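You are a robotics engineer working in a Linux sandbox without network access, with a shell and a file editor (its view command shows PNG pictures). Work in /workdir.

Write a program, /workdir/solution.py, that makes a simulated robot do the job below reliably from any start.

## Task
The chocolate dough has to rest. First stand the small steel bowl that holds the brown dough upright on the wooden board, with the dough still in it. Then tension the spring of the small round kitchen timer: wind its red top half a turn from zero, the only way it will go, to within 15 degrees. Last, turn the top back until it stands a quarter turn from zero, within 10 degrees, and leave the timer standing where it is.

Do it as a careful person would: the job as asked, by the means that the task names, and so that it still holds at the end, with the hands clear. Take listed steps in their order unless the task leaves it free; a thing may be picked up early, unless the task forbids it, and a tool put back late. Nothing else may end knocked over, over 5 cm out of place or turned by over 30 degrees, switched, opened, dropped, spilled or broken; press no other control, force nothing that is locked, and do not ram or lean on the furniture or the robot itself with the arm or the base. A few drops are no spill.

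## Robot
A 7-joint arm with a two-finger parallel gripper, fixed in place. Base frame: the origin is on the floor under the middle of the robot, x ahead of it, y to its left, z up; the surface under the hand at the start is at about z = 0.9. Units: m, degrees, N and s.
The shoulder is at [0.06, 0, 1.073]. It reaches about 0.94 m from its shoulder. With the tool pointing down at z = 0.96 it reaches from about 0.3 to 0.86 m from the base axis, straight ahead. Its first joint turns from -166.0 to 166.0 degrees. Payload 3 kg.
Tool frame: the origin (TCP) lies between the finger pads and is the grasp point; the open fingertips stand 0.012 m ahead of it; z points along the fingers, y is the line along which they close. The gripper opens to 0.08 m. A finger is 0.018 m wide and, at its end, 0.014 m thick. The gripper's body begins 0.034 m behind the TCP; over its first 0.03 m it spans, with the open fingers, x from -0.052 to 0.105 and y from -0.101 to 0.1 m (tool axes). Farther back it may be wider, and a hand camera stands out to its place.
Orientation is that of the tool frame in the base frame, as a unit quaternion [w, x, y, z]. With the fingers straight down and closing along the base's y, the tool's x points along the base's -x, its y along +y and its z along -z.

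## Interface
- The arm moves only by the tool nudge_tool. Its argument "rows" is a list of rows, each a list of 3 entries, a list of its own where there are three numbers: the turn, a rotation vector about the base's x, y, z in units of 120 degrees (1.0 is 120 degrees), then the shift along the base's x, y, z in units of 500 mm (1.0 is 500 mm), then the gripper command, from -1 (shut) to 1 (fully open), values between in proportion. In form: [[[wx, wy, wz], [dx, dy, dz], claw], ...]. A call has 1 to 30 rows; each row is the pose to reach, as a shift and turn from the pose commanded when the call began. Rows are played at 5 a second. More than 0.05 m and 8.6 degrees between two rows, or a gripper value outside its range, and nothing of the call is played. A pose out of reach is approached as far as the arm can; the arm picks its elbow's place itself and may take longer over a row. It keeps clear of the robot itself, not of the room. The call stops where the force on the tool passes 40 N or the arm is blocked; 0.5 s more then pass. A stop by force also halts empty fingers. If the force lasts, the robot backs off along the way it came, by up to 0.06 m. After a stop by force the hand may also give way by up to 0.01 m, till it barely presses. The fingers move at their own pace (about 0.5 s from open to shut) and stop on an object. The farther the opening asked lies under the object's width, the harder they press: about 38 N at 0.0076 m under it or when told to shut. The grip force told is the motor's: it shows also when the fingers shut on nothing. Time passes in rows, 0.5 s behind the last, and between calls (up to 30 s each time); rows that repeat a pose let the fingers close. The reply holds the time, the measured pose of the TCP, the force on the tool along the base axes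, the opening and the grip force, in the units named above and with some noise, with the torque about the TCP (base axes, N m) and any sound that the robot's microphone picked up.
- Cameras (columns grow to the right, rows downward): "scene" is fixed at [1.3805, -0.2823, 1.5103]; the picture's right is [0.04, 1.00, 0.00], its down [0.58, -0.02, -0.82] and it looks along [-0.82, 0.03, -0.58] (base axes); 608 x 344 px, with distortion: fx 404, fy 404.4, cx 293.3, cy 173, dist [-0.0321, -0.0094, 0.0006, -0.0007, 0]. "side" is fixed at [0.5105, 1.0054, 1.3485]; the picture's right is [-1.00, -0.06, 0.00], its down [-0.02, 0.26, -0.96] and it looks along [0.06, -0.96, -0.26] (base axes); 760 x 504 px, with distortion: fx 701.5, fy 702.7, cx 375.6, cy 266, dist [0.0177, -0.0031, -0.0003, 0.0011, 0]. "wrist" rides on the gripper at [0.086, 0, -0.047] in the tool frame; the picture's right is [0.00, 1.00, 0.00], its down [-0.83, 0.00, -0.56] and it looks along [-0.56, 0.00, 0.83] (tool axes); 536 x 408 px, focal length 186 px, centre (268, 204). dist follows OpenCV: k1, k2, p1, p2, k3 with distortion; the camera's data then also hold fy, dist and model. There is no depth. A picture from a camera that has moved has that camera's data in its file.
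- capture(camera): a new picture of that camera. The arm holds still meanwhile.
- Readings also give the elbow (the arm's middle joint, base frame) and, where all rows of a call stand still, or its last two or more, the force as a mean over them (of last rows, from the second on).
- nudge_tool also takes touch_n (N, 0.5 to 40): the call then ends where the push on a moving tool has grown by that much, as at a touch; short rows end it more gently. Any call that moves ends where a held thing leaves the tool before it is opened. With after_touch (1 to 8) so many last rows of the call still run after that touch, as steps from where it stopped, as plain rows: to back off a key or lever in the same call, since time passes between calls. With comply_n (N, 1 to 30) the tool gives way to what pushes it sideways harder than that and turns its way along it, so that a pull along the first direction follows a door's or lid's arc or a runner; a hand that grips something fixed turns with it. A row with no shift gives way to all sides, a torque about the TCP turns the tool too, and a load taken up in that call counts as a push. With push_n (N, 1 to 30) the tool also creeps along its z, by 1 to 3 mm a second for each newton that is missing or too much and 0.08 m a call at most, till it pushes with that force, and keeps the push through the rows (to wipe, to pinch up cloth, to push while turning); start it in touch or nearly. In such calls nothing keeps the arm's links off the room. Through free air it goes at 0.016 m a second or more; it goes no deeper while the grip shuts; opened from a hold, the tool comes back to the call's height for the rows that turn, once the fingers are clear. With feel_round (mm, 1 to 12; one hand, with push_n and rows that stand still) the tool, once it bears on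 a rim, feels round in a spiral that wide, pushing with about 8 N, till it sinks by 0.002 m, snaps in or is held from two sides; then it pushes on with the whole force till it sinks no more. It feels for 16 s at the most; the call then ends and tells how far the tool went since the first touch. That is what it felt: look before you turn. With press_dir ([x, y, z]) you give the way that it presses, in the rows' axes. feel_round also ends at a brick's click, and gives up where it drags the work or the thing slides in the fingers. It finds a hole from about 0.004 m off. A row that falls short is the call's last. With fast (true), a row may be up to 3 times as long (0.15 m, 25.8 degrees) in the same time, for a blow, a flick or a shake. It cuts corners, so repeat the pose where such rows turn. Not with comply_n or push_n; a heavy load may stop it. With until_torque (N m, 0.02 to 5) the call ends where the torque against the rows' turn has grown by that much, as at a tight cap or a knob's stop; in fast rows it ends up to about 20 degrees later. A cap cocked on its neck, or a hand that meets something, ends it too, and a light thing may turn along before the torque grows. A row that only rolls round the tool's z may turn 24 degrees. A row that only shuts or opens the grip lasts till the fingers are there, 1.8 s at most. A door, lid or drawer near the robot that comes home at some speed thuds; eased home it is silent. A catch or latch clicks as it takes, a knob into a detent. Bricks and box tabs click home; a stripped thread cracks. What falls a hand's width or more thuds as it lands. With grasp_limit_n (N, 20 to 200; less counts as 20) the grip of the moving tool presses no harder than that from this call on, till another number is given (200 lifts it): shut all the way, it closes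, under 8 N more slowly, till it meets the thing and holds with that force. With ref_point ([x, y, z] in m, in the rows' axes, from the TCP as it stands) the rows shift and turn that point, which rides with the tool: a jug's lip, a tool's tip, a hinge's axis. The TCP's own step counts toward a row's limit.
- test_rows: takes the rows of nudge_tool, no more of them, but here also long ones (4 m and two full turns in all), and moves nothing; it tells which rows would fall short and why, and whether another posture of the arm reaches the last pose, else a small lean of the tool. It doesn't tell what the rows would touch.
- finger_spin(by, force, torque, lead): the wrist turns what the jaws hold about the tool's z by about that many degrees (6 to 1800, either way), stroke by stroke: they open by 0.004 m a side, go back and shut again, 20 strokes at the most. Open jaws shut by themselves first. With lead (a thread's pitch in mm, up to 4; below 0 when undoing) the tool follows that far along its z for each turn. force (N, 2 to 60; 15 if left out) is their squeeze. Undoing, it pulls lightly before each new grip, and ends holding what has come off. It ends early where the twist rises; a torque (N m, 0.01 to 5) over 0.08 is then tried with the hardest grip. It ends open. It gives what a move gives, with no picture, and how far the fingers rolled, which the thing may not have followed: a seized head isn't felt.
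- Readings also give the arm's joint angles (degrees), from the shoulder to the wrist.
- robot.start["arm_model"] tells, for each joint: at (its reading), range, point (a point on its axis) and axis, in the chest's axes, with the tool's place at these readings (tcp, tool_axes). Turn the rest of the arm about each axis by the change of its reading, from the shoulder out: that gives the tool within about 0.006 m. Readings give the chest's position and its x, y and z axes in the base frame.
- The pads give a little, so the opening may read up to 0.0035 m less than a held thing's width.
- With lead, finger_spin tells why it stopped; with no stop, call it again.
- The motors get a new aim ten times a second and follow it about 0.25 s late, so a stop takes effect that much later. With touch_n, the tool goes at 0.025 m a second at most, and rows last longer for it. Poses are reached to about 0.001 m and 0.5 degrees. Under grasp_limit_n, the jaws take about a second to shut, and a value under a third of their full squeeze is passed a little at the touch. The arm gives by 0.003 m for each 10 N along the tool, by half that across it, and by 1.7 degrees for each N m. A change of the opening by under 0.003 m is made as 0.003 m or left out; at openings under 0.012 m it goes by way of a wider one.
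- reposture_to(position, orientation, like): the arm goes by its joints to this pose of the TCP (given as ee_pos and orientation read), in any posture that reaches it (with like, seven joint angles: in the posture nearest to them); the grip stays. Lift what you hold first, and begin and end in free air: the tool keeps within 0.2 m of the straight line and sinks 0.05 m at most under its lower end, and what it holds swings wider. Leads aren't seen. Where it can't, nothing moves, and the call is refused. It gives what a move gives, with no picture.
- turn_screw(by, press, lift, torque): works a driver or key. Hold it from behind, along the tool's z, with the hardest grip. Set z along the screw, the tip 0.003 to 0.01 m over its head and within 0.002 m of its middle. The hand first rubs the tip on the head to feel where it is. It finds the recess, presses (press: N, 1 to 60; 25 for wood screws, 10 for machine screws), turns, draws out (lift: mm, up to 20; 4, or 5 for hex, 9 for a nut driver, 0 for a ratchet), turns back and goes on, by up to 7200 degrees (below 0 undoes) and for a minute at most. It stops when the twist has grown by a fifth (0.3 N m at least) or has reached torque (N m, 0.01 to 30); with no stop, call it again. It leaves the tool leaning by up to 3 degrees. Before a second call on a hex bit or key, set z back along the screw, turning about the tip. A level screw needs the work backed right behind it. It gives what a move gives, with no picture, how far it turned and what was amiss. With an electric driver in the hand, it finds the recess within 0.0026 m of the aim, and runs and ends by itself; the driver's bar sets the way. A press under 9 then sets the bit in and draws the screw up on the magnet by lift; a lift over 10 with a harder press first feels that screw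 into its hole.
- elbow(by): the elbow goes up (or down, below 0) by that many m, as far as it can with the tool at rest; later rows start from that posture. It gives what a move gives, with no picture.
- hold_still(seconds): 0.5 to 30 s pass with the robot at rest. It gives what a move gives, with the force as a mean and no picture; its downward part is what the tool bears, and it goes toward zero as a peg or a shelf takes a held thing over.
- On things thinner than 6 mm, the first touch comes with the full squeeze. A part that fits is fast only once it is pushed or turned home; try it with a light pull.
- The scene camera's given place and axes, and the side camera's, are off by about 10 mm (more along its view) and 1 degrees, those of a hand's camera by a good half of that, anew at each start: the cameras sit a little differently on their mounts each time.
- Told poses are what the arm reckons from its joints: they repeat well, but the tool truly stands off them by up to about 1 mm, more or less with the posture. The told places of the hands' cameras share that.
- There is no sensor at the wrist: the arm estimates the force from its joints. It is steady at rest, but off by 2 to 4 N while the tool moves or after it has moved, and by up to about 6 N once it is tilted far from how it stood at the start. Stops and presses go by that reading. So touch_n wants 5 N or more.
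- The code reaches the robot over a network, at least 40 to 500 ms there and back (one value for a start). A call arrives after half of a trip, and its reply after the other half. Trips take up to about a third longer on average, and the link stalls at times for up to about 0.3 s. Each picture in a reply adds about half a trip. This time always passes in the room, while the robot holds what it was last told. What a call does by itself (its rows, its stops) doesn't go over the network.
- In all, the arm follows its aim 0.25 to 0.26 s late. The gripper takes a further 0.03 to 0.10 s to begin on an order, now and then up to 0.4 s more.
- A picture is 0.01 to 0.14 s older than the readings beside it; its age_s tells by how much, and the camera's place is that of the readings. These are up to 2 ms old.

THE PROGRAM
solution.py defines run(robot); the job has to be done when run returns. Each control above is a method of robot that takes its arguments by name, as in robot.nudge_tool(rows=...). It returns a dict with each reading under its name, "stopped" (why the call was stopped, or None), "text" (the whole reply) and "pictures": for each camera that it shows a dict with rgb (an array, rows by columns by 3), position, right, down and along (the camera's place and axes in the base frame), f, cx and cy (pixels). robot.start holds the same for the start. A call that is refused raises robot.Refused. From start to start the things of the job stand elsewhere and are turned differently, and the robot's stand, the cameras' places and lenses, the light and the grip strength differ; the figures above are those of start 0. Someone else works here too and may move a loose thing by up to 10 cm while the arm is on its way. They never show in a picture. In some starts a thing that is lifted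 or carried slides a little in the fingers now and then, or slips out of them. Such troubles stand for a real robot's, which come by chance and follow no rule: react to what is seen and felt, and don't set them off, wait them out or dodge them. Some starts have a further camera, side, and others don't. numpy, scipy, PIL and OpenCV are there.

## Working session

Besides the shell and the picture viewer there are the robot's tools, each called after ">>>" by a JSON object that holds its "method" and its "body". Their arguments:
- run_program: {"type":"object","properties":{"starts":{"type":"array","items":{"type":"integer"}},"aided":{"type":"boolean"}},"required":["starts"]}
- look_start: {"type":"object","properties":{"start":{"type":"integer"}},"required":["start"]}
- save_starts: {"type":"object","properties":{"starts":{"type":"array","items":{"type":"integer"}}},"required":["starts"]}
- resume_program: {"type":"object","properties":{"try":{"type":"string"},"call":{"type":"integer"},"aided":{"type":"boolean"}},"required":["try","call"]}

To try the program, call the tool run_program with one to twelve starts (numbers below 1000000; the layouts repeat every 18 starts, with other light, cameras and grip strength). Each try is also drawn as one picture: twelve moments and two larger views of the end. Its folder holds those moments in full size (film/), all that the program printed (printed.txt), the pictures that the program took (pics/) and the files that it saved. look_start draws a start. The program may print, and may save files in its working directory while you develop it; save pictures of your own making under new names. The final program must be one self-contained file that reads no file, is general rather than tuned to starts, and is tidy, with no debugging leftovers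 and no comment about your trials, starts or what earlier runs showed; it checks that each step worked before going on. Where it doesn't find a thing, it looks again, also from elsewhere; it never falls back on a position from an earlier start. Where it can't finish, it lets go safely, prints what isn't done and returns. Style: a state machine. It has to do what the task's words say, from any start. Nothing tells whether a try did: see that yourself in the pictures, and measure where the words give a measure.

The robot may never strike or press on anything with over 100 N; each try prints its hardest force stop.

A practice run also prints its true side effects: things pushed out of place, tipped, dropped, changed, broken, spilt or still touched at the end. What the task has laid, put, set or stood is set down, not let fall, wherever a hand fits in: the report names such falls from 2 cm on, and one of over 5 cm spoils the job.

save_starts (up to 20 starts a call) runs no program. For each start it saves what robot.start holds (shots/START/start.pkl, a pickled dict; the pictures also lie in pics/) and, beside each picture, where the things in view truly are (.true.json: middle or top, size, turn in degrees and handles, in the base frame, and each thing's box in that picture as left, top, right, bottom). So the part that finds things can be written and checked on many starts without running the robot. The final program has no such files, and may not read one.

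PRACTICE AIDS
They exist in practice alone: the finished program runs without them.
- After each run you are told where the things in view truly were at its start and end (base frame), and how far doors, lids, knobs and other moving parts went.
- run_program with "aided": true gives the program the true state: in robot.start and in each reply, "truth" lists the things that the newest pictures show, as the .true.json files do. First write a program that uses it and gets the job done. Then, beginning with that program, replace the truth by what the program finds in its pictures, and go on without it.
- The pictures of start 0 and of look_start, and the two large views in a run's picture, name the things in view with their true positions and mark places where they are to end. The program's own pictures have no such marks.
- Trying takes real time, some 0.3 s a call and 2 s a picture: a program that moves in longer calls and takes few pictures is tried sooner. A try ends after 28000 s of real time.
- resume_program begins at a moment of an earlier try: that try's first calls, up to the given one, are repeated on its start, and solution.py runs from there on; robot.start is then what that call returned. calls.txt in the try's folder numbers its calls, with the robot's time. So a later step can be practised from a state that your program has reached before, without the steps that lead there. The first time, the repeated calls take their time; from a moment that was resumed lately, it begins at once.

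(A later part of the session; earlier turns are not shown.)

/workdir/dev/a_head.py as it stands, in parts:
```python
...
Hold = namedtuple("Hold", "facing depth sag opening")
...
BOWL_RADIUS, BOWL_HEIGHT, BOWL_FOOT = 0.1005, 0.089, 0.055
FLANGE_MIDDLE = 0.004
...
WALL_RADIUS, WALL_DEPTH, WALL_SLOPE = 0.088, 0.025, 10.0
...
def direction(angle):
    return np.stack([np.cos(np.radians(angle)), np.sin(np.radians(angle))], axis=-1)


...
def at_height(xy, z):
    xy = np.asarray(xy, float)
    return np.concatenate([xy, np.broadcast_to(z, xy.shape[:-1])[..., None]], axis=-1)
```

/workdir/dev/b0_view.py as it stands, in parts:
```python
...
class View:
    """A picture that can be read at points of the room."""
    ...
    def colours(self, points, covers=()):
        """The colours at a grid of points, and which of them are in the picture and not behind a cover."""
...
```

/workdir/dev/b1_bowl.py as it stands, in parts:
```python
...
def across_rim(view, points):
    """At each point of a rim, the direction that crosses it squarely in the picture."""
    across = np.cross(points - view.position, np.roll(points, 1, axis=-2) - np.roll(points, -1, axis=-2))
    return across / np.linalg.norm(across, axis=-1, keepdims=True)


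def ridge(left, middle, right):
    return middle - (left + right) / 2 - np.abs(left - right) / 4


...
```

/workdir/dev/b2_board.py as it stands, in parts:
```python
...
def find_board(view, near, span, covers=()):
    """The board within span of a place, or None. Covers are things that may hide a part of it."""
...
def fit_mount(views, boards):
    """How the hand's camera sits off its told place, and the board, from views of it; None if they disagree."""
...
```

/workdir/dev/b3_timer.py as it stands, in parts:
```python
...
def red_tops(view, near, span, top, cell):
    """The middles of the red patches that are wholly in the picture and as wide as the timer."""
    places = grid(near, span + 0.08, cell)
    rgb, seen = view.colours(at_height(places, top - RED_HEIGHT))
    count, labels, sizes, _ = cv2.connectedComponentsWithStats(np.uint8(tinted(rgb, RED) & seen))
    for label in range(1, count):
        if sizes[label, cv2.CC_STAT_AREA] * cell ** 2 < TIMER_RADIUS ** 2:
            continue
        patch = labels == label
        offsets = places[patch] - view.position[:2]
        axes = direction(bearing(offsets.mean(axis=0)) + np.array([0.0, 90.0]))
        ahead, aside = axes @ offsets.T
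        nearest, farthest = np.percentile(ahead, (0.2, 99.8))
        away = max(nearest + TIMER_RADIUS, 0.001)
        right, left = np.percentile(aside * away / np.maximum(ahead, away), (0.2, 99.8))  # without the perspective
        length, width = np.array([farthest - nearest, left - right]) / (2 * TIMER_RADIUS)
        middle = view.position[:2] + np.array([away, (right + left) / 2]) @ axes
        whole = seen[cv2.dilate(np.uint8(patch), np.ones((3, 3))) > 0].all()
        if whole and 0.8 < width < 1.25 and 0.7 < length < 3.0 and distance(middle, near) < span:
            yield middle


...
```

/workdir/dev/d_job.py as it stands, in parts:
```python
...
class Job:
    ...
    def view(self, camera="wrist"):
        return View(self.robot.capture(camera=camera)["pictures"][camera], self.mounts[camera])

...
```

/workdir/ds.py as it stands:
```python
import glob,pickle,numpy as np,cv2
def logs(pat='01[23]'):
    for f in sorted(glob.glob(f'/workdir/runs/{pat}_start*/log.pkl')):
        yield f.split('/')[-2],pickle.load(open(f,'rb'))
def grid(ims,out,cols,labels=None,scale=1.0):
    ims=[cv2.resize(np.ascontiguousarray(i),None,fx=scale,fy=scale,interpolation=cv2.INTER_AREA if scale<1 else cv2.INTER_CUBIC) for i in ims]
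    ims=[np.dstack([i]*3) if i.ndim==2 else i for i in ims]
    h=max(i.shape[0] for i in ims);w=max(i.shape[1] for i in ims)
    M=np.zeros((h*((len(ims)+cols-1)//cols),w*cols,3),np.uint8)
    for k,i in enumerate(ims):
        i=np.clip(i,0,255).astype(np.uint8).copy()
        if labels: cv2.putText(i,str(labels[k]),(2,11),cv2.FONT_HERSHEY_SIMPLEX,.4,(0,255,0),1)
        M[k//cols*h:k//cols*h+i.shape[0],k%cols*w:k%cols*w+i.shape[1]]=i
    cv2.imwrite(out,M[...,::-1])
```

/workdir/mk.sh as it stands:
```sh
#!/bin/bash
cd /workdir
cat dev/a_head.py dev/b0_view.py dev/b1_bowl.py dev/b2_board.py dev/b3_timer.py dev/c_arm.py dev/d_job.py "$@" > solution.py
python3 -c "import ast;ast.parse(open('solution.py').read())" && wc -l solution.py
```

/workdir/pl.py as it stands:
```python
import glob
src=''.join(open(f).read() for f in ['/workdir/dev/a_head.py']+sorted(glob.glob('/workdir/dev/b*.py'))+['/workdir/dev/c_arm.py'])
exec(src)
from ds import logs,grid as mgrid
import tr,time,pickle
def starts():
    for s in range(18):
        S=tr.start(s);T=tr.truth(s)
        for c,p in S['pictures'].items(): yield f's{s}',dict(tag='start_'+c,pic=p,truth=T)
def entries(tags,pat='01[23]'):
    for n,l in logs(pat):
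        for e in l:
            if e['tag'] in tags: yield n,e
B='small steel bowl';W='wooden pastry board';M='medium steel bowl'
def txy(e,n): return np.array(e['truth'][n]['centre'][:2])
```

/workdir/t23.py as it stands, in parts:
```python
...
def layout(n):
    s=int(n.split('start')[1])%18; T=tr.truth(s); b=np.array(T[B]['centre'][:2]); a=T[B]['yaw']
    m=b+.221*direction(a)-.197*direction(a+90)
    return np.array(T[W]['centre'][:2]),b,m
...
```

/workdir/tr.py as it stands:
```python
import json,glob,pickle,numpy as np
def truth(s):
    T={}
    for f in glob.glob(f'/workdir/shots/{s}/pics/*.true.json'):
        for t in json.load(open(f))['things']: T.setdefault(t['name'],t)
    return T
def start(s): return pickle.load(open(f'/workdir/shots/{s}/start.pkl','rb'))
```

View /tmp/a.png

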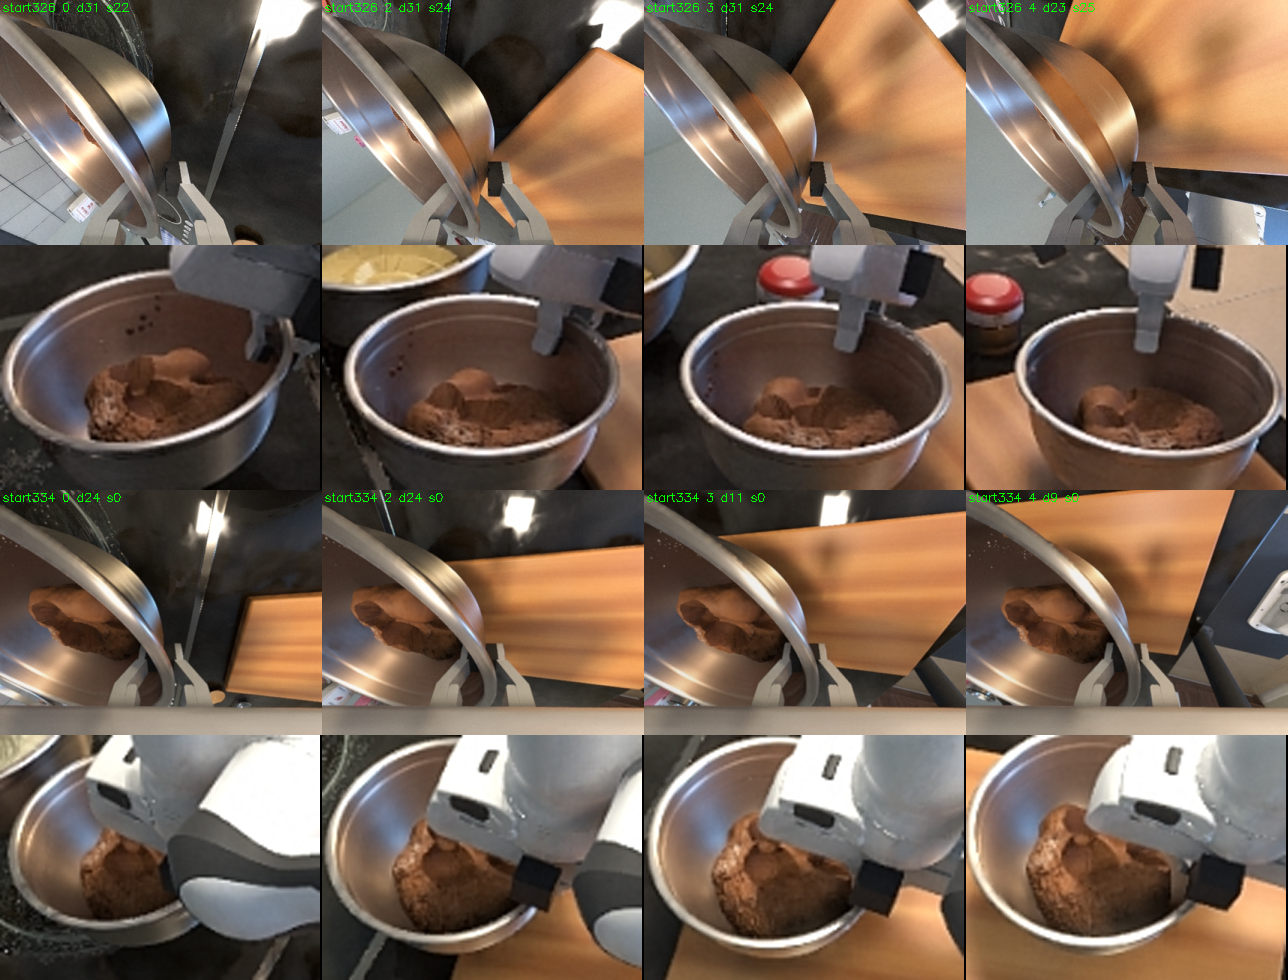

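```bash
cd /workdir && cat > t34.py <<'EOF'
from pl import *
import t23
def curves(view, pose, hold):
    ahead = direction(hold.facing)
    D=np.arange(-0.004, 0.033, 0.001)
    depth, reach, tilt = (axis.reshape(-1, 1) for axis in np.meshgrid(
        D, WALL_RADIUS + np.arange(-0.004, 0.007, 0.002),
        np.radians(pose[4] - WALL_SLOPE - hold.sag + np.arange(-2, 3))))
    middles = at_height(pose[:2] + ahead * (reach - depth * tilt), (pose[2] + depth + reach * tilt)[:, 0])
    around = direction(np.arange(0.0, 360.0, 5.0)) * (BOWL_RADIUS - FLANGE_MIDDLE)
    points = middles[:, None] + at_height(around, -0.002) + (tilt * (around @ ahead))[..., None] * (0, 0, 1)
    across = across_rim(view, points)
    out=[]
    rgb, seen = zip(*(view.colours(points + step * across) for step in (-0.0055, -0.002, 0.0, 0.002, 0.0055)))
    left, *middle, right = np.sqrt(np.array(rgb)[..., 2]); S=np.all(seen, axis=0)
    s1 = np.mean(np.clip(ridge(left, np.mean(middle, axis=0), right), -0.05, 0.1) * S, axis=1)
    res=[s1]
    for w in (.0035,.004,.0045):
        rgb, seen = zip(*(view.colours(points + step * across) for step in (-w-.001, -w+.001, w-.001, w+.001)))
        a,b,c,d=np.sqrt(np.array(rgb))
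        e1=np.abs(a-b).max(-1); e2=np.abs(c-d).max(-1)
        res.append(np.mean(np.clip(np.minimum(e1,e2),0,.1)*np.all(seen,axis=0),axis=1))
    return D,[np.array([s[np.isclose(depth[:,0],x)].max() for x in D]) for s in res]
if __name__=='__main__':
  for n,l in list(logs('029'))+list(logs('02[0-2]')):
    cal=[e for e in l if e['tag']=='calibrate' and not e['mount'].any()][-3:]
    s=[(View(e['pic']),find_board(View(e['pic']),t23.layout(n)[0],.15)) for e in cal]; M=fit_mount(*zip(*[x for x in s if x[1]]))[0]
    rows=[]
    for e in l:
        if e['tag']=='carry':
            D,C=curves(View(e['pic'],M),e['pose'],Hold(*e['hold']))
            rows.append([round(1000*D[np.argmax(c)]) for c in C+[C[0]+C[2]]])
    print(n[4:],'s%.0f'%e0 if 0 else '',' | '.join(' '.join('%2d'%v for v in col) for col in np.array(rows).T))
EOF
python3 t34.py
```

```text
start307  23 25 25 26 24 | 24 25 25 25 25 | 24 23 24 25 24 | 24 23 25 25 24 | 24 23 25 25 24
start318  28  9 11 12 12 11 | 25 19 18 20 16 16 | 25 11 10 17 13 19 | 26 12 19 20 13 18 | 25 10 10 12 12 12
start319  14 21 21 22 23 22 | 24 22 22 23 23 23 | 23 22 23 23 23 22 | 23 22 23 22 23 25 | 24 22 23 22 23 22
start320  21 21 24 24 21 | 22 22 23 23 23 | 24 22 24 24 23 | 24 22 24 24 23 | 21 21 24 24 23
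start321  27 28 27 27 27 | 27 27 25 26 25 | 26 26 26 26 26 | 26 26 26 26 26 | 27 26 26 27 27
start322  24 28 25 27 26 | 24 16 23 24 17 | 32 17 16 14 17 | 32 17 17 27 19 | 25 28 25 27 25
start323  24 24 26 27 25 | 24 24 25 25 25 | 24 22 24 24 24 | 23 23 24 31 23 | 24 24 24 25 25
start325  28 28 29 27 28 | 25 25 25 25 25 | 26 26 26 26 26 | 26 26 26 26 26 | 26 26 26 26 26
start326  31 30 24 31 23 | 30 -4 28 19 28 | 31 31 19 16 19 | 31 31 21 16 19 | 31 31 28 23 23
start334  24 24 24 11  9 | 23 22 24 19 14 | 22 22 23 14 22 | 23 24 23 15 10 | 22 22 23 11  9
start343  25 12 10 11 11 | 25 10 11 11 11 | 25 11 12 13 10 | 25 12 16 12 17 | 25 12 12  9 11
start352  22 23 24 20 19 | 24 20 20 19 18 | 25 22 21 19 19 | 24 23 15 22 16 | 22 22 22 19 19
start0  23 15 24 24 24 | 23 24 24 23 24 | 26 24 23 25 24 | 26 26 25 25 26 | 23 23 23 24 24
start10  25 24 25 25 23 | 24 23 23 24 24 | 24 23 23 23 22 | 24 24 24 23 24 | 24 24 24 25 23
start3  23 22 23 21 24 22 | 23 22 23 23 23 23 | 23 21 23 23 23 23 | 23 21 21 22 26 23 | 23 22 23 22 23 22
start101  23 25 25 24 24 | 25 25 25 25 24 | 25 25 25 25 25 | 25 26 26 23 26 | 25 25 25 25 25
start102  26 27 25 26 26 27 | 25 25 26 26 25 25 | 25 25 25 24 24 24 | 24 27 24 24 24 24 | 26 27 25 26 24 24
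start103  26 25 24 24 23 24 | 22 23 23 24 23 25 | 22 22 22 23 22 23 | 23 22 24 22 23 22 | 23 23 24 23 23 23
start104  24 25 23 25 25 | 25 24 24 24 26 | 23 24 16 16 26 | 22 22 21 20 23 | 24 25 24 25 26
start105  27 26 25 25 26 | 25 25 25 24 24 | 25 25 24 24 25 | 25 26 25 25 27 | 25 26 24 24 25
start106  24 27 26 27 26 | 24 24 16 25 22 | 31 22 19 26 18 | 28 33 32 19 27 | 25 27 26 27 26
start107  29 25 24 22 21 | 25 25 25 23 24 | 25 25 25 23 24 | 27 25 26 23 25 | 26 25 25 23 21
start108  24 23 20 23 24 | 23 22 23 22 23 | 22 22 22 22 22 |  4  3  3 22 22 | 24 22 23 22 22
start102  27 28 25 25 26 27 | 25 25 26 26 25 25 | 25 25 24 25 27 24 | 25 26 25 24 23 24 | 27 25 25 25 26 24
start104  26 23 24 24 24 | 22 22 25 18 17 | 27 18 18 19 18 | 30 30 17 17 17 | 25 23 24 24 24
start109  24 26 24 25 25 | 24 25 23 23 24 | 25 26 23 21 24 | 26 27 21 21 22 | 24 26 27 23 24
start110  27 25 25 25 27 | 25 27 26 27 27 | 25 27 26 25 25 | 25 25 26 17 24 | 26 25 26 25 25
start111  28 27 29 26 28 27 | 31 30  5 18 20 22 | 33 19  5 16 20 20 | 32 31  9 20 20 19 | 24 27 28 28 11 27
start112  27 26 26 24 24 24 27 | 23 25 22 23 26 24 24 | 23 23 24 23 25 23 24 | 24 24 22 23 22 24 22 | 24 23 26 23 24 24 26
start113  25 27 27 25 26 | 24 26 23 24 25 | 24 25 24 24 24 | 25 25 24 25 24 | 24 25 26 25 24
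start114  30 29 28 28 26 28 | 26 27 25 28 26 27 | 33 27 25 25 28 26 | 27 28 25 26 27 32 | 30 27 28 27 26 26
start115  26 28 27 26 26 26 | 25 24 24 26 25 25 | 24 24 24 24 25 24 | 24 25 23 23 23 24 | 24 24 24 24 25 24
start116   8  8 28 28 26 | -4 -4  2  2 -2 | 14 -4 -3  2 -3 | 14 13 -1 -2 -1 | 14 13  2  2  7
start117  26 26 24 24 23 | 22 23 23 16 22 | 25 23 22 17 17 | 24 22 22 22 17 |  4 23 22 24 23
start118  25 26 24 10 11 | 24 23 25 19 22 | 24 24 23 18 17 | 23 24 24 21 17 | 25 24 23 13 11
```

```bash
cd /workdir && python3 - <<'EOF'
p='dev/b3_timer.py'; s=open(p).read()
s=s.replace('''    """The middles of the red patches that are wholly in the picture and as wide as the timer."""
''','''    """The middles of the red patches that are wholly in the picture and as wide as the timer.

    A patch is read at the height of the red top's lower edge, where its far part fans out by perspective.
    """
''').replace("  # without the perspective","")
open(p,'w').write(s)
EOF
./mk.sh && awk 'length>120{print FILENAME": "FNR": "length}' solution.py; grep -n "pickle\|truth\|open(" solution.py; cp solution.py old/final_b.py; md5sum solution.py
```

```text
944 solution.py
46892f1b7d89391fb5f3f5dc8f91b979  solution.py
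```

>>> {"method": "run_program", "body": {"starts": [540,542,543,544,545,546,547,549,551,552,553,554]}}

```text
start 540: the program ran to its end; ended at 199 s after 115 calls; force stops 0; side effects: none; picture: runs/030_start540/film.png
truly, at the start (base frame, m): small steel bowl middle [0.918, -0.161, 0.959], turned -90.0 degrees; wooden pastry board middle [0.487, -0.092, 0.908], turned 80.0 degrees; dial middle [0.381, -0.5, 0.948], turned to 0.0 degrees (shut 0.0, open 355.0); kitchen timer middle [0.381, -0.5, 0.917], turned -91.0 degrees; medium steel bowl middle [0.721, -0.382, 0.952], turned -90.0 degrees; vanilla batter middle [0.723, -0.386, 0.916]
truly, at the end (base frame, m): small steel bowl middle [0.488, -0.094, 0.961], turned -93.0 degrees; wooden pastry board middle [0.487, -0.092, 0.908], turned 80.0 degrees; dial middle [0.382, -0.5, 0.948], turned to 91.6 degrees (shut 0.0, open 355.0); chocolate dough middle [0.483, -0.089, 0.942]
truly, parts that move: dial turns from 0 (shut) to 355 (open) degrees: 0 at the start, 0 to 183.6 on the way, 91.6 at the end; hob plus key slides from 0 (shut) to 2 (open) mm: -0 at the start, -0 to -0 on the way, -0 at the end; hob minus key slides from 0 (shut) to 2 (open) mm: -0 at the start, -0 to -0 on the way, -0 at the end; right ring key slides from 0 (shut) to 2 (open) mm: -0 at the start, -0 to -0 on the way, -0 at the end; middle ring key slides from 0 (shut) to 2 (open) mm: -0 at the start, -0 to -0 on the way, -0 at the end; front left ring key slides from 0 (shut) to 2 (open) mm: -0 at the start, -0 to -0 on the way, -0 at the end; right cupboard door turns from 0 (shut) to 108 (open) degrees: 0 at the start, 0 to 0 on the way, 0 at the end
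Done: the bowl stands on the board and the timer at 92 degrees.

start 542: the program ran to its end; ended at 236 s after 143 calls; force stops 0; side effects: none; picture: runs/030_start542/film.png
truly, at the start (base frame, m): small steel bowl middle [0.868, -0.061, 0.959], turned -90.0 degrees; wooden pastry board middle [0.47, 0.032, 0.908], turned 0.0 degrees; dial middle [0.481, -0.212, 0.948], turned to 0.0 degrees (shut 0.0, open 355.0); kitchen timer middle [0.481, -0.212, 0.917], turned 110.0 degrees; medium steel bowl middle [0.671, -0.282, 0.952], turned -90.0 degrees; vanilla batter middle [0.673, -0.286, 0.916]
truly, at the end (base frame, m): small steel bowl middle [0.467, 0.037, 0.961], turned -37.0 degrees; wooden pastry board middle [0.47, 0.032, 0.908], turned 0.0 degrees; dial middle [0.481, -0.213, 0.948], turned to 89.9 degrees (shut 0.0, open 355.0); chocolate dough middle [0.456, 0.021, 0.943]; kitchen timer middle [0.481, -0.213, 0.917], turned 106.0 degrees; teaspoon middle [0.575, 0.276, 0.907], turned -96.0 degrees
truly, parts that move: dial turns from 0 (shut) to 355 (open) degrees: 0 at the start, 0 to 180 on the way, 89.9 at the end; hob plus key slides from 0 (shut) to 2 (open) mm: -0 at the start, -0 to -0 on the way, -0 at the end; hob minus key slides from 0 (shut) to 2 (open) mm: -0 at the start, -0 to -0 on the way, -0 at the end; right ring key slides from 0 (shut) to 2 (open) mm: -0 at the start, -0 to -0 on the way, -0 at the end; middle ring key slides from 0 (shut) to 2 (open) mm: -0 at the start, -0 to -0 on the way, -0 at the end
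Done: the bowl stands on the board and the timer at 90 degrees.

start 543: the program ran to its end; ended at 222 s after 146 calls; force stops 0; side effects: none; picture: runs/030_start543/film.png
truly, at the start (base frame, m): small steel bowl middle [0.692, 0.536, 0.959], turned -45.0 degrees; wooden pastry board middle [0.268, 0.286, 0.908], turned 40.0 degrees; dial middle [0.604, 0.058, 0.948], turned to 0.0 degrees (shut 0.0, open 355.0); teaspoon middle [0.251, 0.562, 0.907], turned -51.0 degrees; wooden spoon middle [0.262, 0.643, 0.908], turned -41.0 degrees; hob plus key middle [0.438, 0.643, 0.903], slid to -0.0 (shut 0.0, open 0.002); hob minus key middle [0.409, 0.671, 0.903], slid to -0.0 (shut 0.0, open 0.002); right ring key middle [0.367, 0.713, 0.903], slid to -0.0 (shut 0.0, open 0.002); middle ring key middle [0.339, 0.742, 0.903], slid to -0.0 (shut 0.0, open 0.002)
truly, at the end (base frame, m): small steel bowl middle [0.264, 0.284, 0.961], turned 53.0 degrees; wooden pastry board middle [0.268, 0.286, 0.908], turned 40.0 degrees; dial middle [0.605, 0.058, 0.948], turned to 89.9 degrees (shut 0.0, open 355.0); chocolate dough middle [0.266, 0.278, 0.942]
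truly, parts that move: dial turns from 0 (shut) to 355 (open) degrees: 0 at the start, 0 to 178.9 on the way, 89.9 at the end; hob plus key slides from 0 (shut) to 2 (open) mm: -0 at the start, -0 to -0 on the way, -0 at the end; hob minus key slides from 0 (shut) to 2 (open) mm: -0 at the start, -0 to -0 on the way, -0 at the end; right ring key slides from 0 (shut) to 2 (open) mm: -0 at the start, -0 to -0 on the way, -0 at the end; middle ring key slides from 0 (shut) to 2 (open) mm: -0 at the start, -0 to -0 on the way, -0 at the end
Done: the bowl stands on the board and the timer at 91 degrees.

start 544: the program ran to its end; ended at 191 s after 124 calls; force stops 0; side effects: none; picture: runs/030_start544/film.png
truly, at the start (base frame, m): small steel bowl middle [0.111, 0.818, 0.959], turned 0.0 degrees; wooden pastry board middle [0.069, 0.476, 0.908], turned 2.0 degrees; dial middle [0.45, 0.433, 0.948], turned to 0.0 degrees (shut 0.0, open 355.0); medium steel bowl middle [0.332, 0.621, 0.952], turned 0.0 degrees; vanilla batter middle [0.336, 0.623, 0.916]; kitchen timer middle [0.45, 0.433, 0.917], turned -91.0 degrees; chocolate dough middle [0.107, 0.814, 0.94]
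truly, at the end (base frame, m): small steel bowl middle [0.067, 0.475, 0.961], turned 5.0 degrees; wooden pastry board middle [0.069, 0.476, 0.908], turned 2.0 degrees; dial middle [0.45, 0.432, 0.948], turned to 92.7 degrees (shut 0.0, open 355.0); chocolate dough middle [0.065, 0.455, 0.943]; medium steel bowl middle [0.332, 0.621, 0.952], turned 0.0 degrees
truly, parts that move: dial turns from 0 (shut) to 355 (open) degrees: 0 at the start, 0 to 181.9 on the way, 92.7 at the end; hob plus key slides from 0 (shut) to 2 (open) mm: -0 at the start, -0 to -0 on the way, -0 at the end; hob minus key slides from 0 (shut) to 2 (open) mm: -0 at the start, -0 to -0 on the way, -0 at the end; right ring key slides from 0 (shut) to 2 (open) mm: -0 at the start, -0 to -0 on the way, -0 at the end; middle ring key slides from 0 (shut) to 2 (open) mm: -0 at the start, -0 to -0 on the way, -0 at the end; front left ring key slides from 0 (shut) to 2 (open) mm: -0 at the start, -0 to -0 on the way, -0 at the end
Done: the bowl stands on the board and the timer at 91 degrees.

start 545: the program ran to its end; ended at 176 s after 114 calls; force stops 0; side effects: none; picture: runs/030_start545/film.png
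truly, at the start (base frame, m): small steel bowl middle [0.692, 0.536, 0.959], turned -45.0 degrees; wooden pastry board middle [0.376, 0.342, 0.908], turned -43.0 degrees; dial middle [0.534, 0.055, 0.948], turned to 0.0 degrees (shut 0.0, open 355.0); teaspoon middle [0.251, 0.562, 0.907], turned -51.0 degrees; wooden spoon middle [0.261, 0.644, 0.908], turned -41.0 degrees; hob plus key middle [0.437, 0.643, 0.903], slid to -0.0 (shut 0.0, open 0.002); hob minus key middle [0.409, 0.671, 0.903], slid to -0.0 (shut 0.0, open 0.002); kitchen timer middle [0.534, 0.055, 0.917], turned 146.0 degrees; right ring key middle [0.367, 0.714, 0.903], slid to -0.0 (shut 0.0, open 0.002); medium steel bowl middle [0.709, 0.24, 0.952], turned -45.0 degrees
truly, at the end (base frame, m): small steel bowl middle [0.374, 0.344, 0.961], turned -37.0 degrees; wooden pastry board middle [0.376, 0.342, 0.908], turned -43.0 degrees; dial middle [0.536, 0.052, 0.948], turned to 90.3 degrees (shut 0.0, open 355.0); chocolate dough middle [0.369, 0.342, 0.942]; teaspoon middle [0.251, 0.562, 0.907], turned -51.0 degrees
truly, parts that move: dial turns from 0 (shut) to 355 (open) degrees: 0 at the start, 0 to 182.9 on the way, 90.3 at the end; hob plus key slides from 0 (shut) to 2 (open) mm: -0 at the start, -0 to -0 on the way, -0 at the end; hob minus key slides from 0 (shut) to 2 (open) mm: -0 at the start, -0 to -0 on the way, -0 at the end; right ring key slides from 0 (shut) to 2 (open) mm: -0 at the start, -0 to -0 on the way, -0 at the end; middle ring key slides from 0 (shut) to 2 (open) mm: -0 at the start, -0 to -0 on the way, -0 at the end; front left ring key slides from 0 (shut) to 2 (open) mm: -0 at the start, -0 to -0 on the way, -0 at the end
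Done: the bowl stands on the board and the timer at 91 degrees.

start 546: the program ran to its end; ended at 241 s after 136 calls; force stops 0; side effects: none; picture: runs/030_start546/film.png
truly, at the start (base frame, m): small steel bowl middle [0.692, 0.536, 0.959], turned -45.0 degrees; wooden pastry board middle [0.218, 0.349, 0.908], turned 48.0 degrees; dial middle [0.604, 0.051, 0.948], turned to 0.0 degrees (shut 0.0, open 355.0); teaspoon middle [0.251, 0.562, 0.907], turned -51.0 degrees; wooden spoon middle [0.262, 0.643, 0.908], turned -41.0 degrees
truly, at the end (base frame, m): small steel bowl middle [0.218, 0.347, 0.961], turned 51.0 degrees; wooden pastry board middle [0.218, 0.349, 0.908], turned 48.0 degrees; dial middle [0.606, 0.05, 0.948], turned to 90.8 degrees (shut 0.0, open 355.0); chocolate dough middle [0.22, 0.341, 0.942]; teaspoon middle [0.251, 0.562, 0.907], turned -51.0 degrees
truly, parts that move: dial turns from 0 (shut) to 355 (open) degrees: 0 at the start, 0 to 180.9 on the way, 90.8 at the end; hob plus key slides from 0 (shut) to 2 (open) mm: -0 at the start, -0 to -0 on the way, -0 at the end; hob minus key slides from 0 (shut) to 2 (open) mm: -0 at the start, -0 to -0 on the way, -0 at the end; right ring key slides from 0 (shut) to 2 (open) mm: -0 at the start, -0 to -0 on the way, -0 at the end; middle ring key slides from 0 (shut) to 2 (open) mm: -0 at the start, -0 to -0 on the way, -0 at the end; front left ring key slides from 0 (shut) to 2 (open) mm: -0 at the start, -0 to -0 on the way, -0 at the end
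Done: the bowl stands on the board and the timer at 91 degrees.

start 547: the program ran to its end; ended at 225 s after 120 calls; force stops 0; side effects: none; picture: runs/030_start547/film.png
truly, at the start (base frame, m): small steel bowl middle [0.657, 0.571, 0.959], turned -45.0 degrees; wooden pastry board middle [0.172, 0.389, 0.908], turned 52.0 degrees; dial middle [0.44, 0.064, 0.948], turned to 0.0 degrees (shut 0.0, open 355.0); kitchen timer middle [0.44, 0.064, 0.917], turned -161.0 degrees; medium steel bowl middle [0.674, 0.275, 0.952], turned -45.0 degrees
truly, at the end (base frame, m): small steel bowl middle [0.173, 0.389, 0.961], turned 36.0 degrees; wooden pastry board middle [0.172, 0.389, 0.908], turned 52.0 degrees; dial middle [0.442, 0.063, 0.948], turned to 89.3 degrees (shut 0.0, open 355.0); chocolate dough middle [0.173, 0.382, 0.942]; teaspoon middle [0.215, 0.598, 0.907], turned -51.0 degrees
truly, parts that move: dial turns from 0 (shut) to 355 (open) degrees: 0 at the start, 0 to 182.1 on the way, 89.3 at the end; hob plus key slides from 0 (shut) to 2 (open) mm: -0 at the start, -0 to -0 on the way, -0 at the end; hob minus key slides from 0 (shut) to 2 (open) mm: -0 at the start, -0 to -0 on the way, -0 at the end; right ring key slides from 0 (shut) to 2 (open) mm: -0 at the start, -0 to -0 on the way, -0 at the end; middle ring key slides from 0 (shut) to 2 (open) mm: -0 at the start, -0 to -0 on the way, -0 at the end; front left ring key slides from 0 (shut) to 2 (open) mm: -0 at the start, -0 to -0 on the way, -0 at the end
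Done: the bowl stands on the board and the timer at 89 degrees.

start 549: the program ran to its end; ended at 202 s after 115 calls; force stops 0; side effects: none; picture: runs/030_start549/film.png
truly, at the start (base frame, m): small steel bowl middle [0.657, 0.571, 0.959], turned -45.0 degrees; wooden pastry board middle [0.309, 0.355, 0.908], turned 45.0 degrees; dial middle [0.448, 0.082, 0.948], turned to 0.0 degrees (shut 0.0, open 355.0); kitchen timer middle [0.448, 0.082, 0.917], turned 12.0 degrees; medium steel bowl middle [0.674, 0.275, 0.952], turned -45.0 degrees; vanilla batter middle [0.678, 0.274, 0.916]
truly, at the end (base frame, m): small steel bowl middle [0.309, 0.354, 0.961], turned -35.0 degrees; wooden pastry board middle [0.309, 0.355, 0.908], turned 45.0 degrees; dial middle [0.449, 0.081, 0.948], turned to 90.0 degrees (shut 0.0, open 355.0); chocolate dough middle [0.303, 0.353, 0.942]; teaspoon middle [0.211, 0.602, 0.907], turned -51.0 degrees
truly, parts that move: dial turns from 0 (shut) to 355 (open) degrees: 0 at the start, 0 to 182.4 on the way, 90 at the end; hob plus key slides from 0 (shut) to 2 (open) mm: -0 at the start, -0 to -0 on the way, -0 at the end; hob minus key slides from 0 (shut) to 2 (open) mm: -0 at the start, -0 to -0 on the way, -0 at the end; right ring key slides from 0 (shut) to 2 (open) mm: -0 at the start, -0 to -0 on the way, -0 at the end
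Done: the bowl stands on the board and the timer at 90 degrees.

start 551: the program ran to its end; ended at 177 s after 116 calls; force stops 0; side effects: none; picture: runs/030_start551/film.png
truly, at the start (base frame, m): small steel bowl middle [0.657, 0.571, 0.959], turned -45.0 degrees; wooden pastry board middle [0.309, 0.355, 0.908], turned 45.0 degrees; dial middle [0.528, 0.024, 0.948], turned to 0.0 degrees (shut 0.0, open 355.0); medium steel bowl middle [0.674, 0.275, 0.952], turned -45.0 degrees; kitchen timer middle [0.528, 0.024, 0.917], turned -110.0 degrees; vanilla batter middle [0.678, 0.274, 0.916]
truly, at the end (base frame, m): small steel bowl middle [0.309, 0.354, 0.961], turned -54.0 degrees; wooden pastry board middle [0.309, 0.355, 0.908], turned 45.0 degrees; dial middle [0.527, 0.024, 0.948], turned to 90.0 degrees (shut 0.0, open 355.0); chocolate dough middle [0.303, 0.354, 0.942]; teaspoon middle [0.211, 0.602, 0.907], turned -51.0 degrees
truly, parts that move: dial turns from 0 (shut) to 355 (open) degrees: 0 at the start, 0 to 182.5 on the way, 90 at the end; hob plus key slides from 0 (shut) to 2 (open) mm: -0 at the start, -0 to -0 on the way, -0 at the end; hob minus key slides from 0 (shut) to 2 (open) mm: -0 at the start, -0 to -0 on the way, -0 at the end; right ring key slides from 0 (shut) to 2 (open) mm: -0 at the start, -0 to -0 on the way, -0 at the end; right cupboard door turns from 0 (shut) to 108 (open) degrees: 0 at the start, 0 to 0 on the way, 0 at the end
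Done: the bowl stands on the board and the timer at 90 degrees.

start 552: the program ran to its end; ended at 229 s after 146 calls; force stops 0; side effects: none; picture: runs/030_start552/film.png
truly, at the start (base frame, m): small steel bowl middle [0.111, 0.868, 0.959], turned 0.0 degrees; wooden pastry board middle [0.024, 0.414, 0.908], turned -178.0 degrees; dial middle [0.517, 0.581, 0.948], turned to 0.0 degrees (shut 0.0, open 355.0); teaspoon middle [-0.22, 0.575, 0.907], turned -6.0 degrees; wooden spoon middle [-0.27, 0.64, 0.908], turned 4.0 degrees
truly, at the end (base frame, m): small steel bowl middle [0.02, 0.418, 0.961], turned -26.0 degrees; wooden pastry board middle [0.024, 0.414, 0.908], turned -178.0 degrees; dial middle [0.517, 0.581, 0.948], turned to 91.3 degrees (shut 0.0, open 355.0); chocolate dough middle [0.009, 0.399, 0.943]
truly, parts that move: dial turns from 0 (shut) to 355 (open) degrees: 0 at the start, 0 to 179 on the way, 91.3 at the end; hob plus key slides from 0 (shut) to 2 (open) mm: -0 at the start, -0 to -0 on the way, -0 at the end; hob minus key slides from 0 (shut) to 2 (open) mm: -0 at the start, -0 to -0 on the way, -0 at the end; right ring key slides from 0 (shut) to 2 (open) mm: -0 at the start, -0 to -0 on the way, -0 at the end; middle ring key slides from 0 (shut) to 2 (open) mm: -0 at the start, -0 to -0 on the way, -0 at the end; front left ring key slides from 0 (shut) to 2 (open) mm: -0 at the start, -0 to -0 on the way, -0 at the end; back left ring key slides from 0 (shut) to 2 (open) mm: -0 at the start, -0 to -0 on the way, -0 at the end
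Done: the bowl stands on the board and the timer at 92 degrees.

start 553: the program ran to its end; ended at 207 s after 120 calls; force stops 0; side effects: none; picture: runs/030_start553/film.png
truly, at the start (base frame, m): small steel bowl middle [0.918, -0.161, 0.959], turned -90.0 degrees; wooden pastry board middle [0.459, -0.075, 0.908], turned -177.0 degrees; dial middle [0.4, -0.592, 0.948], turned to 0.0 degrees (shut 0.0, open 355.0); teaspoon middle [0.625, 0.17, 0.907], turned -96.0 degrees; wooden spoon middle [0.69, 0.22, 0.908], turned -86.0 degrees; hob minus key middle [0.814, 0.135, 0.903], slid to -0.0 (shut 0.0, open 0.002); right ring key middle [0.814, 0.195, 0.903], slid to -0.0 (shut 0.0, open 0.002); hob plus key middle [0.814, 0.095, 0.903], slid to -0.0 (shut 0.0, open 0.002); middle ring key middle [0.814, 0.235, 0.903], slid to -0.0 (shut 0.0, open 0.002); front left ring key middle [0.814, 0.275, 0.903], slid to -0.0 (shut 0.0, open 0.002); back left ring key middle [0.814, 0.315, 0.903], slid to -0.0 (shut 0.0, open 0.002)
truly, at the end (base frame, m): small steel bowl middle [0.46, -0.077, 0.961], turned -42.0 degrees; wooden pastry board middle [0.459, -0.075, 0.908], turned -177.0 degrees; dial middle [0.397, -0.593, 0.948], turned to 89.3 degrees (shut 0.0, open 355.0); chocolate dough middle [0.453, -0.078, 0.942]
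truly, parts that move: dial turns from 0 (shut) to 355 (open) degrees: 0 at the start, 0 to 182.5 on the way, 89.3 at the end; hob minus key slides from 0 (shut) to 2 (open) mm: -0 at the start, -0 to -0 on the way, -0 at the end; right ring key slides from 0 (shut) to 2 (open) mm: -0 at the start, -0 to -0 on the way, -0 at the end; hob plus key slides from 0 (shut) to 2 (open) mm: -0 at the start, -0 to -0 on the way, -0 at the end; middle ring key slides from 0 (shut) to 2 (open) mm: -0 at the start, -0 to -0 on the way, -0 at the end; front left ring key slides from 0 (shut) to 2 (open) mm: -0 at the start, -0 to -0 on the way, -0 at the end; back left ring key slides from 0 (shut) to 2 (open) mm: -0 at the start, -0 to -0 on the way, -0 at the end; top right drawer unit drawer slides from 0 (shut) to 475 (open) mm: 0 at the start, 0 to 0 on the way, 0 at the end
Done: the bowl stands on the board and the timer at 90 degrees.

start 554: the program ran to its end; ended at 217 s after 123 calls; force stops 0; side effects: none; picture: runs/030_start554/film.png
truly, at the start (base frame, m): small steel bowl middle [0.061, 0.868, 0.959], turned 0.0 degrees; wooden pastry board middle [0.019, 0.466, 0.908], turned 0.0 degrees; dial middle [0.451, 0.499, 0.948], turned to 0.0 degrees (shut 0.0, open 355.0); teaspoon middle [-0.27, 0.575, 0.907], turned -6.0 degrees; wooden spoon middle [-0.32, 0.64, 0.908], turned 4.0 degrees
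truly, at the end (base frame, m): small steel bowl middle [0.019, 0.467, 0.961], turned 5.0 degrees; wooden pastry board middle [0.019, 0.466, 0.908], turned 0.0 degrees; dial middle [0.45, 0.499, 0.948], turned to 89.9 degrees (shut 0.0, open 355.0); chocolate dough middle [0.016, 0.461, 0.942]
truly, parts that move: dial turns from 0 (shut) to 355 (open) degrees: 0 at the start, 0 to 182.3 on the way, 89.9 at the end; hob plus key slides from 0 (shut) to 2 (open) mm: -0 at the start, -0 to -0 on the way, -0 at the end; hob minus key slides from 0 (shut) to 2 (open) mm: -0 at the start, -0 to -0 on the way, -0 at the end; right ring key slides from 0 (shut) to 2 (open) mm: -0 at the start, -0 to -0 on the way, -0 at the end; middle ring key slides from 0 (shut) to 2 (open) mm: -0 at the start, -0 to -0 on the way, -0 at the end; front left ring key slides from 0 (shut) to 2 (open) mm: -0 at the start, -0 to -0 on the way, -0 at the end
Done: the bowl stands on the board and the timer at 90 degrees.
```

>>> {"method": "run_program", "body": {"starts": [721,728,730,735,736,737]}}

```text
start 721: the program ran to its end; ended at 259 s after 140 calls; force stops 0; side effects: none; picture: runs/031_start721/film.png
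truly, at the start (base frame, m): small steel bowl middle [0.161, 0.818, 0.959], turned 0.0 degrees; wooden pastry board middle [0.068, 0.42, 0.908], turned 90.0 degrees; dial middle [0.353, 0.443, 0.948], turned to 0.0 degrees (shut 0.0, open 355.0); kitchen timer middle [0.353, 0.443, 0.917], turned 135.0 degrees; medium steel bowl middle [0.382, 0.621, 0.952], turned 0.0 degrees; vanilla batter middle [0.386, 0.623, 0.916]
truly, at the end (base frame, m): small steel bowl middle [0.066, 0.419, 0.961], turned 48.0 degrees; wooden pastry board middle [0.068, 0.42, 0.908], turned 90.0 degrees; dial middle [0.355, 0.443, 0.948], turned to 88.5 degrees (shut 0.0, open 355.0); chocolate dough middle [0.068, 0.413, 0.942]; teaspoon middle [-0.176, 0.525, 0.907], turned -6.0 degrees
truly, parts that move: dial turns from 0 (shut) to 355 (open) degrees: 0 at the start, 0 to 183.5 on the way, 88.5 at the end; hob plus key slides from 0 (shut) to 2 (open) mm: -0 at the start, -0 to -0 on the way, -0 at the end; hob minus key slides from 0 (shut) to 2 (open) mm: -0 at the start, -0 to -0 on the way, -0 at the end; right ring key slides from 0 (shut) to 2 (open) mm: -0 at the start, -0 to -0 on the way, -0 at the end; middle ring key slides from 0 (shut) to 2 (open) mm: -0 at the start, -0 to -0 on the way, -0 at the end; front left ring key slides from 0 (shut) to 2 (open) mm: -0 at the start, -0 to -0 on the way, -0 at the end
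Done: the bowl stands on the board and the timer at 91 degrees.

start 728: the program ran to its end; ended at 235 s after 119 calls; force stops 0; side effects: none; picture: runs/031_start728/film.png
truly, at the start (base frame, m): small steel bowl middle [0.111, 0.868, 0.959], turned 0.0 degrees; wooden pastry board middle [0.018, 0.47, 0.908], turned 90.0 degrees; dial middle [0.479, 0.349, 0.948], turned to 0.0 degrees (shut 0.0, open 355.0); teaspoon middle [-0.226, 0.575, 0.907], turned -6.0 degrees; wooden spoon middle [-0.27, 0.64, 0.908], turned 4.0 degrees
truly, at the end (base frame, m): small steel bowl middle [0.015, 0.469, 0.961], turned 11.0 degrees; wooden pastry board middle [0.018, 0.47, 0.908], turned 90.0 degrees; dial middle [0.482, 0.348, 0.948], turned to 89.5 degrees (shut 0.0, open 355.0); chocolate dough middle [0.012, 0.463, 0.942]; teaspoon middle [-0.226, 0.575, 0.907], turned -6.0 degrees
truly, parts that move: dial turns from 0 (shut) to 355 (open) degrees: 0 at the start, 0 to 179.1 on the way, 89.5 at the end; hob plus key slides from 0 (shut) to 2 (open) mm: -0 at the start, -0 to -0 on the way, -0 at the end; hob minus key slides from 0 (shut) to 2 (open) mm: -0 at the start, -0 to -0 on the way, -0 at the end; right ring key slides from 0 (shut) to 2 (open) mm: -0 at the start, -0 to -0 on the way, -0 at the end; middle ring key slides from 0 (shut) to 2 (open) mm: -0 at the start, -0 to -0 on the way, -0 at the end; front left ring key slides from 0 (shut) to 2 (open) mm: -0 at the start, -0 to -0 on the way, -0 at the end; right cupboard door turns from 0 (shut) to 108 (open) degrees: 0 at the start, 0 to 0 on the way, 0 at the end; top right drawer unit drawer slides from 0 (shut) to 475 (open) mm: 0 at the start, 0 to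 0 on the way, 0 at the end
Done: the bowl stands on the board and the timer at 89 degrees.

start 730: the program ran to its end; ended at 244 s after 151 calls; force stops 0; side effects: none; picture: runs/031_start730/film.png
truly, at the start (base frame, m): small steel bowl middle [0.061, 0.868, 0.959], turned 0.0 degrees; wooden pastry board middle [-0.008, 0.493, 0.908], turned 10.0 degrees; dial middle [0.237, 0.493, 0.948], turned to 0.0 degrees (shut 0.0, open 355.0); kitchen timer middle [0.237, 0.493, 0.917], turned 71.0 degrees; medium steel bowl middle [0.282, 0.671, 0.952], turned 0.0 degrees; vanilla batter middle [0.286, 0.673, 0.916]
truly, at the end (base frame, m): small steel bowl middle [-0.006, 0.493, 0.961], turned 7.0 degrees; wooden pastry board middle [-0.008, 0.493, 0.908], turned 10.0 degrees; dial middle [0.236, 0.491, 0.948], turned to 91.2 degrees (shut 0.0, open 355.0); chocolate dough middle [-0.01, 0.488, 0.942]; kitchen timer middle [0.236, 0.491, 0.917], turned 71.0 degrees
truly, parts that move: dial turns from 0 (shut) to 355 (open) degrees: 0 at the start, 0 to 183.1 on the way, 91.2 at the end; hob plus key slides from 0 (shut) to 2 (open) mm: -0 at the start, -0 to -0 on the way, -0 at the end; hob minus key slides from 0 (shut) to 2 (open) mm: -0 at the start, -0 to -0 on the way, -0 at the end; right ring key slides from 0 (shut) to 2 (open) mm: -0 at the start, -0 to -0 on the way, -0 at the end; middle ring key slides from 0 (shut) to 2 (open) mm: -0 at the start, -0 to -0 on the way, -0 at the end; front left ring key slides from 0 (shut) to 2 (open) mm: -0 at the start, -0 to -0 on the way, -0 at the end
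Done: the bowl stands on the board and the timer at 91 degrees.

start 735: the program ran to its end; ended at 217 s after 144 calls; force stops 0; side effects: none; picture: runs/031_start735/film.png
truly, at the start (base frame, m): small steel bowl middle [0.161, 0.868, 0.959], turned 0.0 degrees; wooden pastry board middle [0.068, 0.47, 0.908], turned 90.0 degrees; dial middle [0.334, 0.463, 0.948], turned to 0.0 degrees (shut 0.0, open 355.0); teaspoon middle [-0.176, 0.575, 0.907], turned -6.0 degrees; wooden spoon middle [-0.22, 0.64, 0.908], turned 4.0 degrees; hob minus key middle [-0.135, 0.764, 0.903], slid to -0.0 (shut 0.0, open 0.002); right ring key middle [-0.195, 0.764, 0.903], slid to -0.0 (shut 0.0, open 0.002); hob plus key middle [-0.095, 0.764, 0.903], slid to -0.0 (shut 0.0, open 0.002); middle ring key middle [-0.235, 0.764, 0.903], slid to -0.0 (shut 0.0, open 0.002); front left ring key middle [-0.275, 0.764, 0.903], slid to -0.0 (shut 0.0, open 0.002); back left ring key middle [-0.315, 0.764, 0.903], slid to -0.0 (shut 0.0, open 0.002)
truly, at the end (base frame, m): small steel bowl middle [0.064, 0.472, 0.961], turned 8.0 degrees; wooden pastry board middle [0.068, 0.47, 0.908], turned 90.0 degrees; dial middle [0.336, 0.463, 0.948], turned to 89.9 degrees (shut 0.0, open 355.0); chocolate dough middle [0.062, 0.463, 0.942]; teaspoon middle [-0.176, 0.575, 0.907], turned -6.0 degrees
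truly, parts that move: dial turns from 0 (shut) to 355 (open) degrees: 0 at the start, 0 to 183.2 on the way, 89.9 at the end; hob minus key slides from 0 (shut) to 2 (open) mm: -0 at the start, -0 to -0 on the way, -0 at the end; right ring key slides from 0 (shut) to 2 (open) mm: -0 at the start, -0 to -0 on the way, -0 at the end; hob plus key slides from 0 (shut) to 2 (open) mm: -0 at the start, -0 to -0 on the way, -0 at the end; middle ring key slides from 0 (shut) to 2 (open) mm: -0 at the start, -0 to -0 on the way, -0 at the end; front left ring key slides from 0 (shut) to 2 (open) mm: -0 at the start, -0 to -0 on the way, -0 at the end; back left ring key slides from 0 (shut) to 2 (open) mm: -0 at the start, -0 to -0 on the way, -0 at the end
Done: the bowl stands on the board and the timer at 90 degrees.

start 736: the program ran to its end; ended at 245 s after 142 calls; force stops 0; side effects: none; picture: runs/031_start736/film.png
truly, at the start (base frame, m): small steel bowl middle [0.111, 0.818, 0.959], turned 0.0 degrees; wooden pastry board middle [0.018, 0.42, 0.908], turned 90.0 degrees; dial middle [0.374, 0.408, 0.948], turned to 0.0 degrees (shut 0.0, open 355.0); teaspoon middle [-0.226, 0.525, 0.907], turned -6.0 degrees; wooden spoon middle [-0.27, 0.59, 0.908], turned 4.0 degrees; hob plus key middle [-0.145, 0.714, 0.903], slid to -0.0 (shut 0.0, open 0.002); hob minus key middle [-0.185, 0.714, 0.903], slid to -0.0 (shut 0.0, open 0.002); right ring key middle [-0.245, 0.714, 0.903], slid to -0.0 (shut 0.0, open 0.002); middle ring key middle [-0.285, 0.714, 0.903], slid to -0.0 (shut 0.0, open 0.002)
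truly, at the end (base frame, m): small steel bowl middle [0.016, 0.416, 0.961], turned 51.0 degrees; wooden pastry board middle [0.018, 0.42, 0.908], turned 90.0 degrees; dial middle [0.375, 0.408, 0.948], turned to 90.2 degrees (shut 0.0, open 355.0); chocolate dough middle [0.019, 0.411, 0.942]; teaspoon middle [-0.226, 0.525, 0.907], turned -6.0 degrees
truly, parts that move: dial turns from 0 (shut) to 355 (open) degrees: 0 at the start, 0 to 182.4 on the way, 90.2 at the end; hob plus key slides from 0 (shut) to 2 (open) mm: -0 at the start, -0 to -0 on the way, -0 at the end; hob minus key slides from 0 (shut) to 2 (open) mm: -0 at the start, -0 to -0 on the way, -0 at the end; right ring key slides from 0 (shut) to 2 (open) mm: -0 at the start, -0 to -0 on the way, -0 at the end; middle ring key slides from 0 (shut) to 2 (open) mm: -0 at the start, -0 to -0 on the way, -0 at the end
Done: the bowl stands on the board and the timer at 91 degrees.

start 737: the program ran to its end; ended at 219 s after 149 calls; force stops 0; side effects: none; picture: runs/031_start737/film.png
truly, at the start (base frame, m): small steel bowl middle [0.111, 0.818, 0.959], turned 0.0 degrees; wooden pastry board middle [0.018, 0.42, 0.908], turned 90.0 degrees; dial middle [0.26, 0.439, 0.948], turned to 0.0 degrees (shut 0.0, open 355.0); kitchen timer middle [0.26, 0.439, 0.917], turned 108.0 degrees; teaspoon middle [-0.226, 0.525, 0.907], turned -6.0 degrees; medium steel bowl middle [0.332, 0.621, 0.952], turned 0.0 degrees; vanilla batter middle [0.336, 0.623, 0.916]; hob plus key middle [-0.145, 0.714, 0.903], slid to -0.0 (shut 0.0, open 0.002); wooden spoon middle [-0.27, 0.59, 0.908], turned 4.0 degrees; chocolate dough middle [0.107, 0.814, 0.94]; hob minus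 key middle [-0.185, 0.714, 0.903], slid to -0.0 (shut 0.0, open 0.002)
truly, at the end (base frame, m): small steel bowl middle [0.014, 0.42, 0.961], turned -19.0 degrees; wooden pastry board middle [0.018, 0.42, 0.908], turned 90.0 degrees; dial middle [0.26, 0.439, 0.948], turned to 89.7 degrees (shut 0.0, open 355.0); chocolate dough middle [0.009, 0.416, 0.942]; kitchen timer middle [0.26, 0.439, 0.917], turned 104.0 degrees; teaspoon middle [-0.226, 0.525, 0.907], turned -6.0 degrees
truly, parts that move: dial turns from 0 (shut) to 355 (open) degrees: 0 at the start, 0 to 180.3 on the way, 89.7 at the end; hob plus key slides from 0 (shut) to 2 (open) mm: -0 at the start, -0 to -0 on the way, -0 at the end; hob minus key slides from 0 (shut) to 2 (open) mm: -0 at the start, -0 to -0 on the way, -0 at the end; right ring key slides from 0 (shut) to 2 (open) mm: -0 at the start, -0 to -0 on the way, -0 at the end; middle ring key slides from 0 (shut) to 2 (open) mm: -0 at the start, -0 to -0 on the way, -0 at the end; front left ring key slides from 0 (shut) to 2 (open) mm: -0 at the start, -0 to -0 on the way, -0 at the end
Done: the bowl stands on the board and the timer at 90 degrees.
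```

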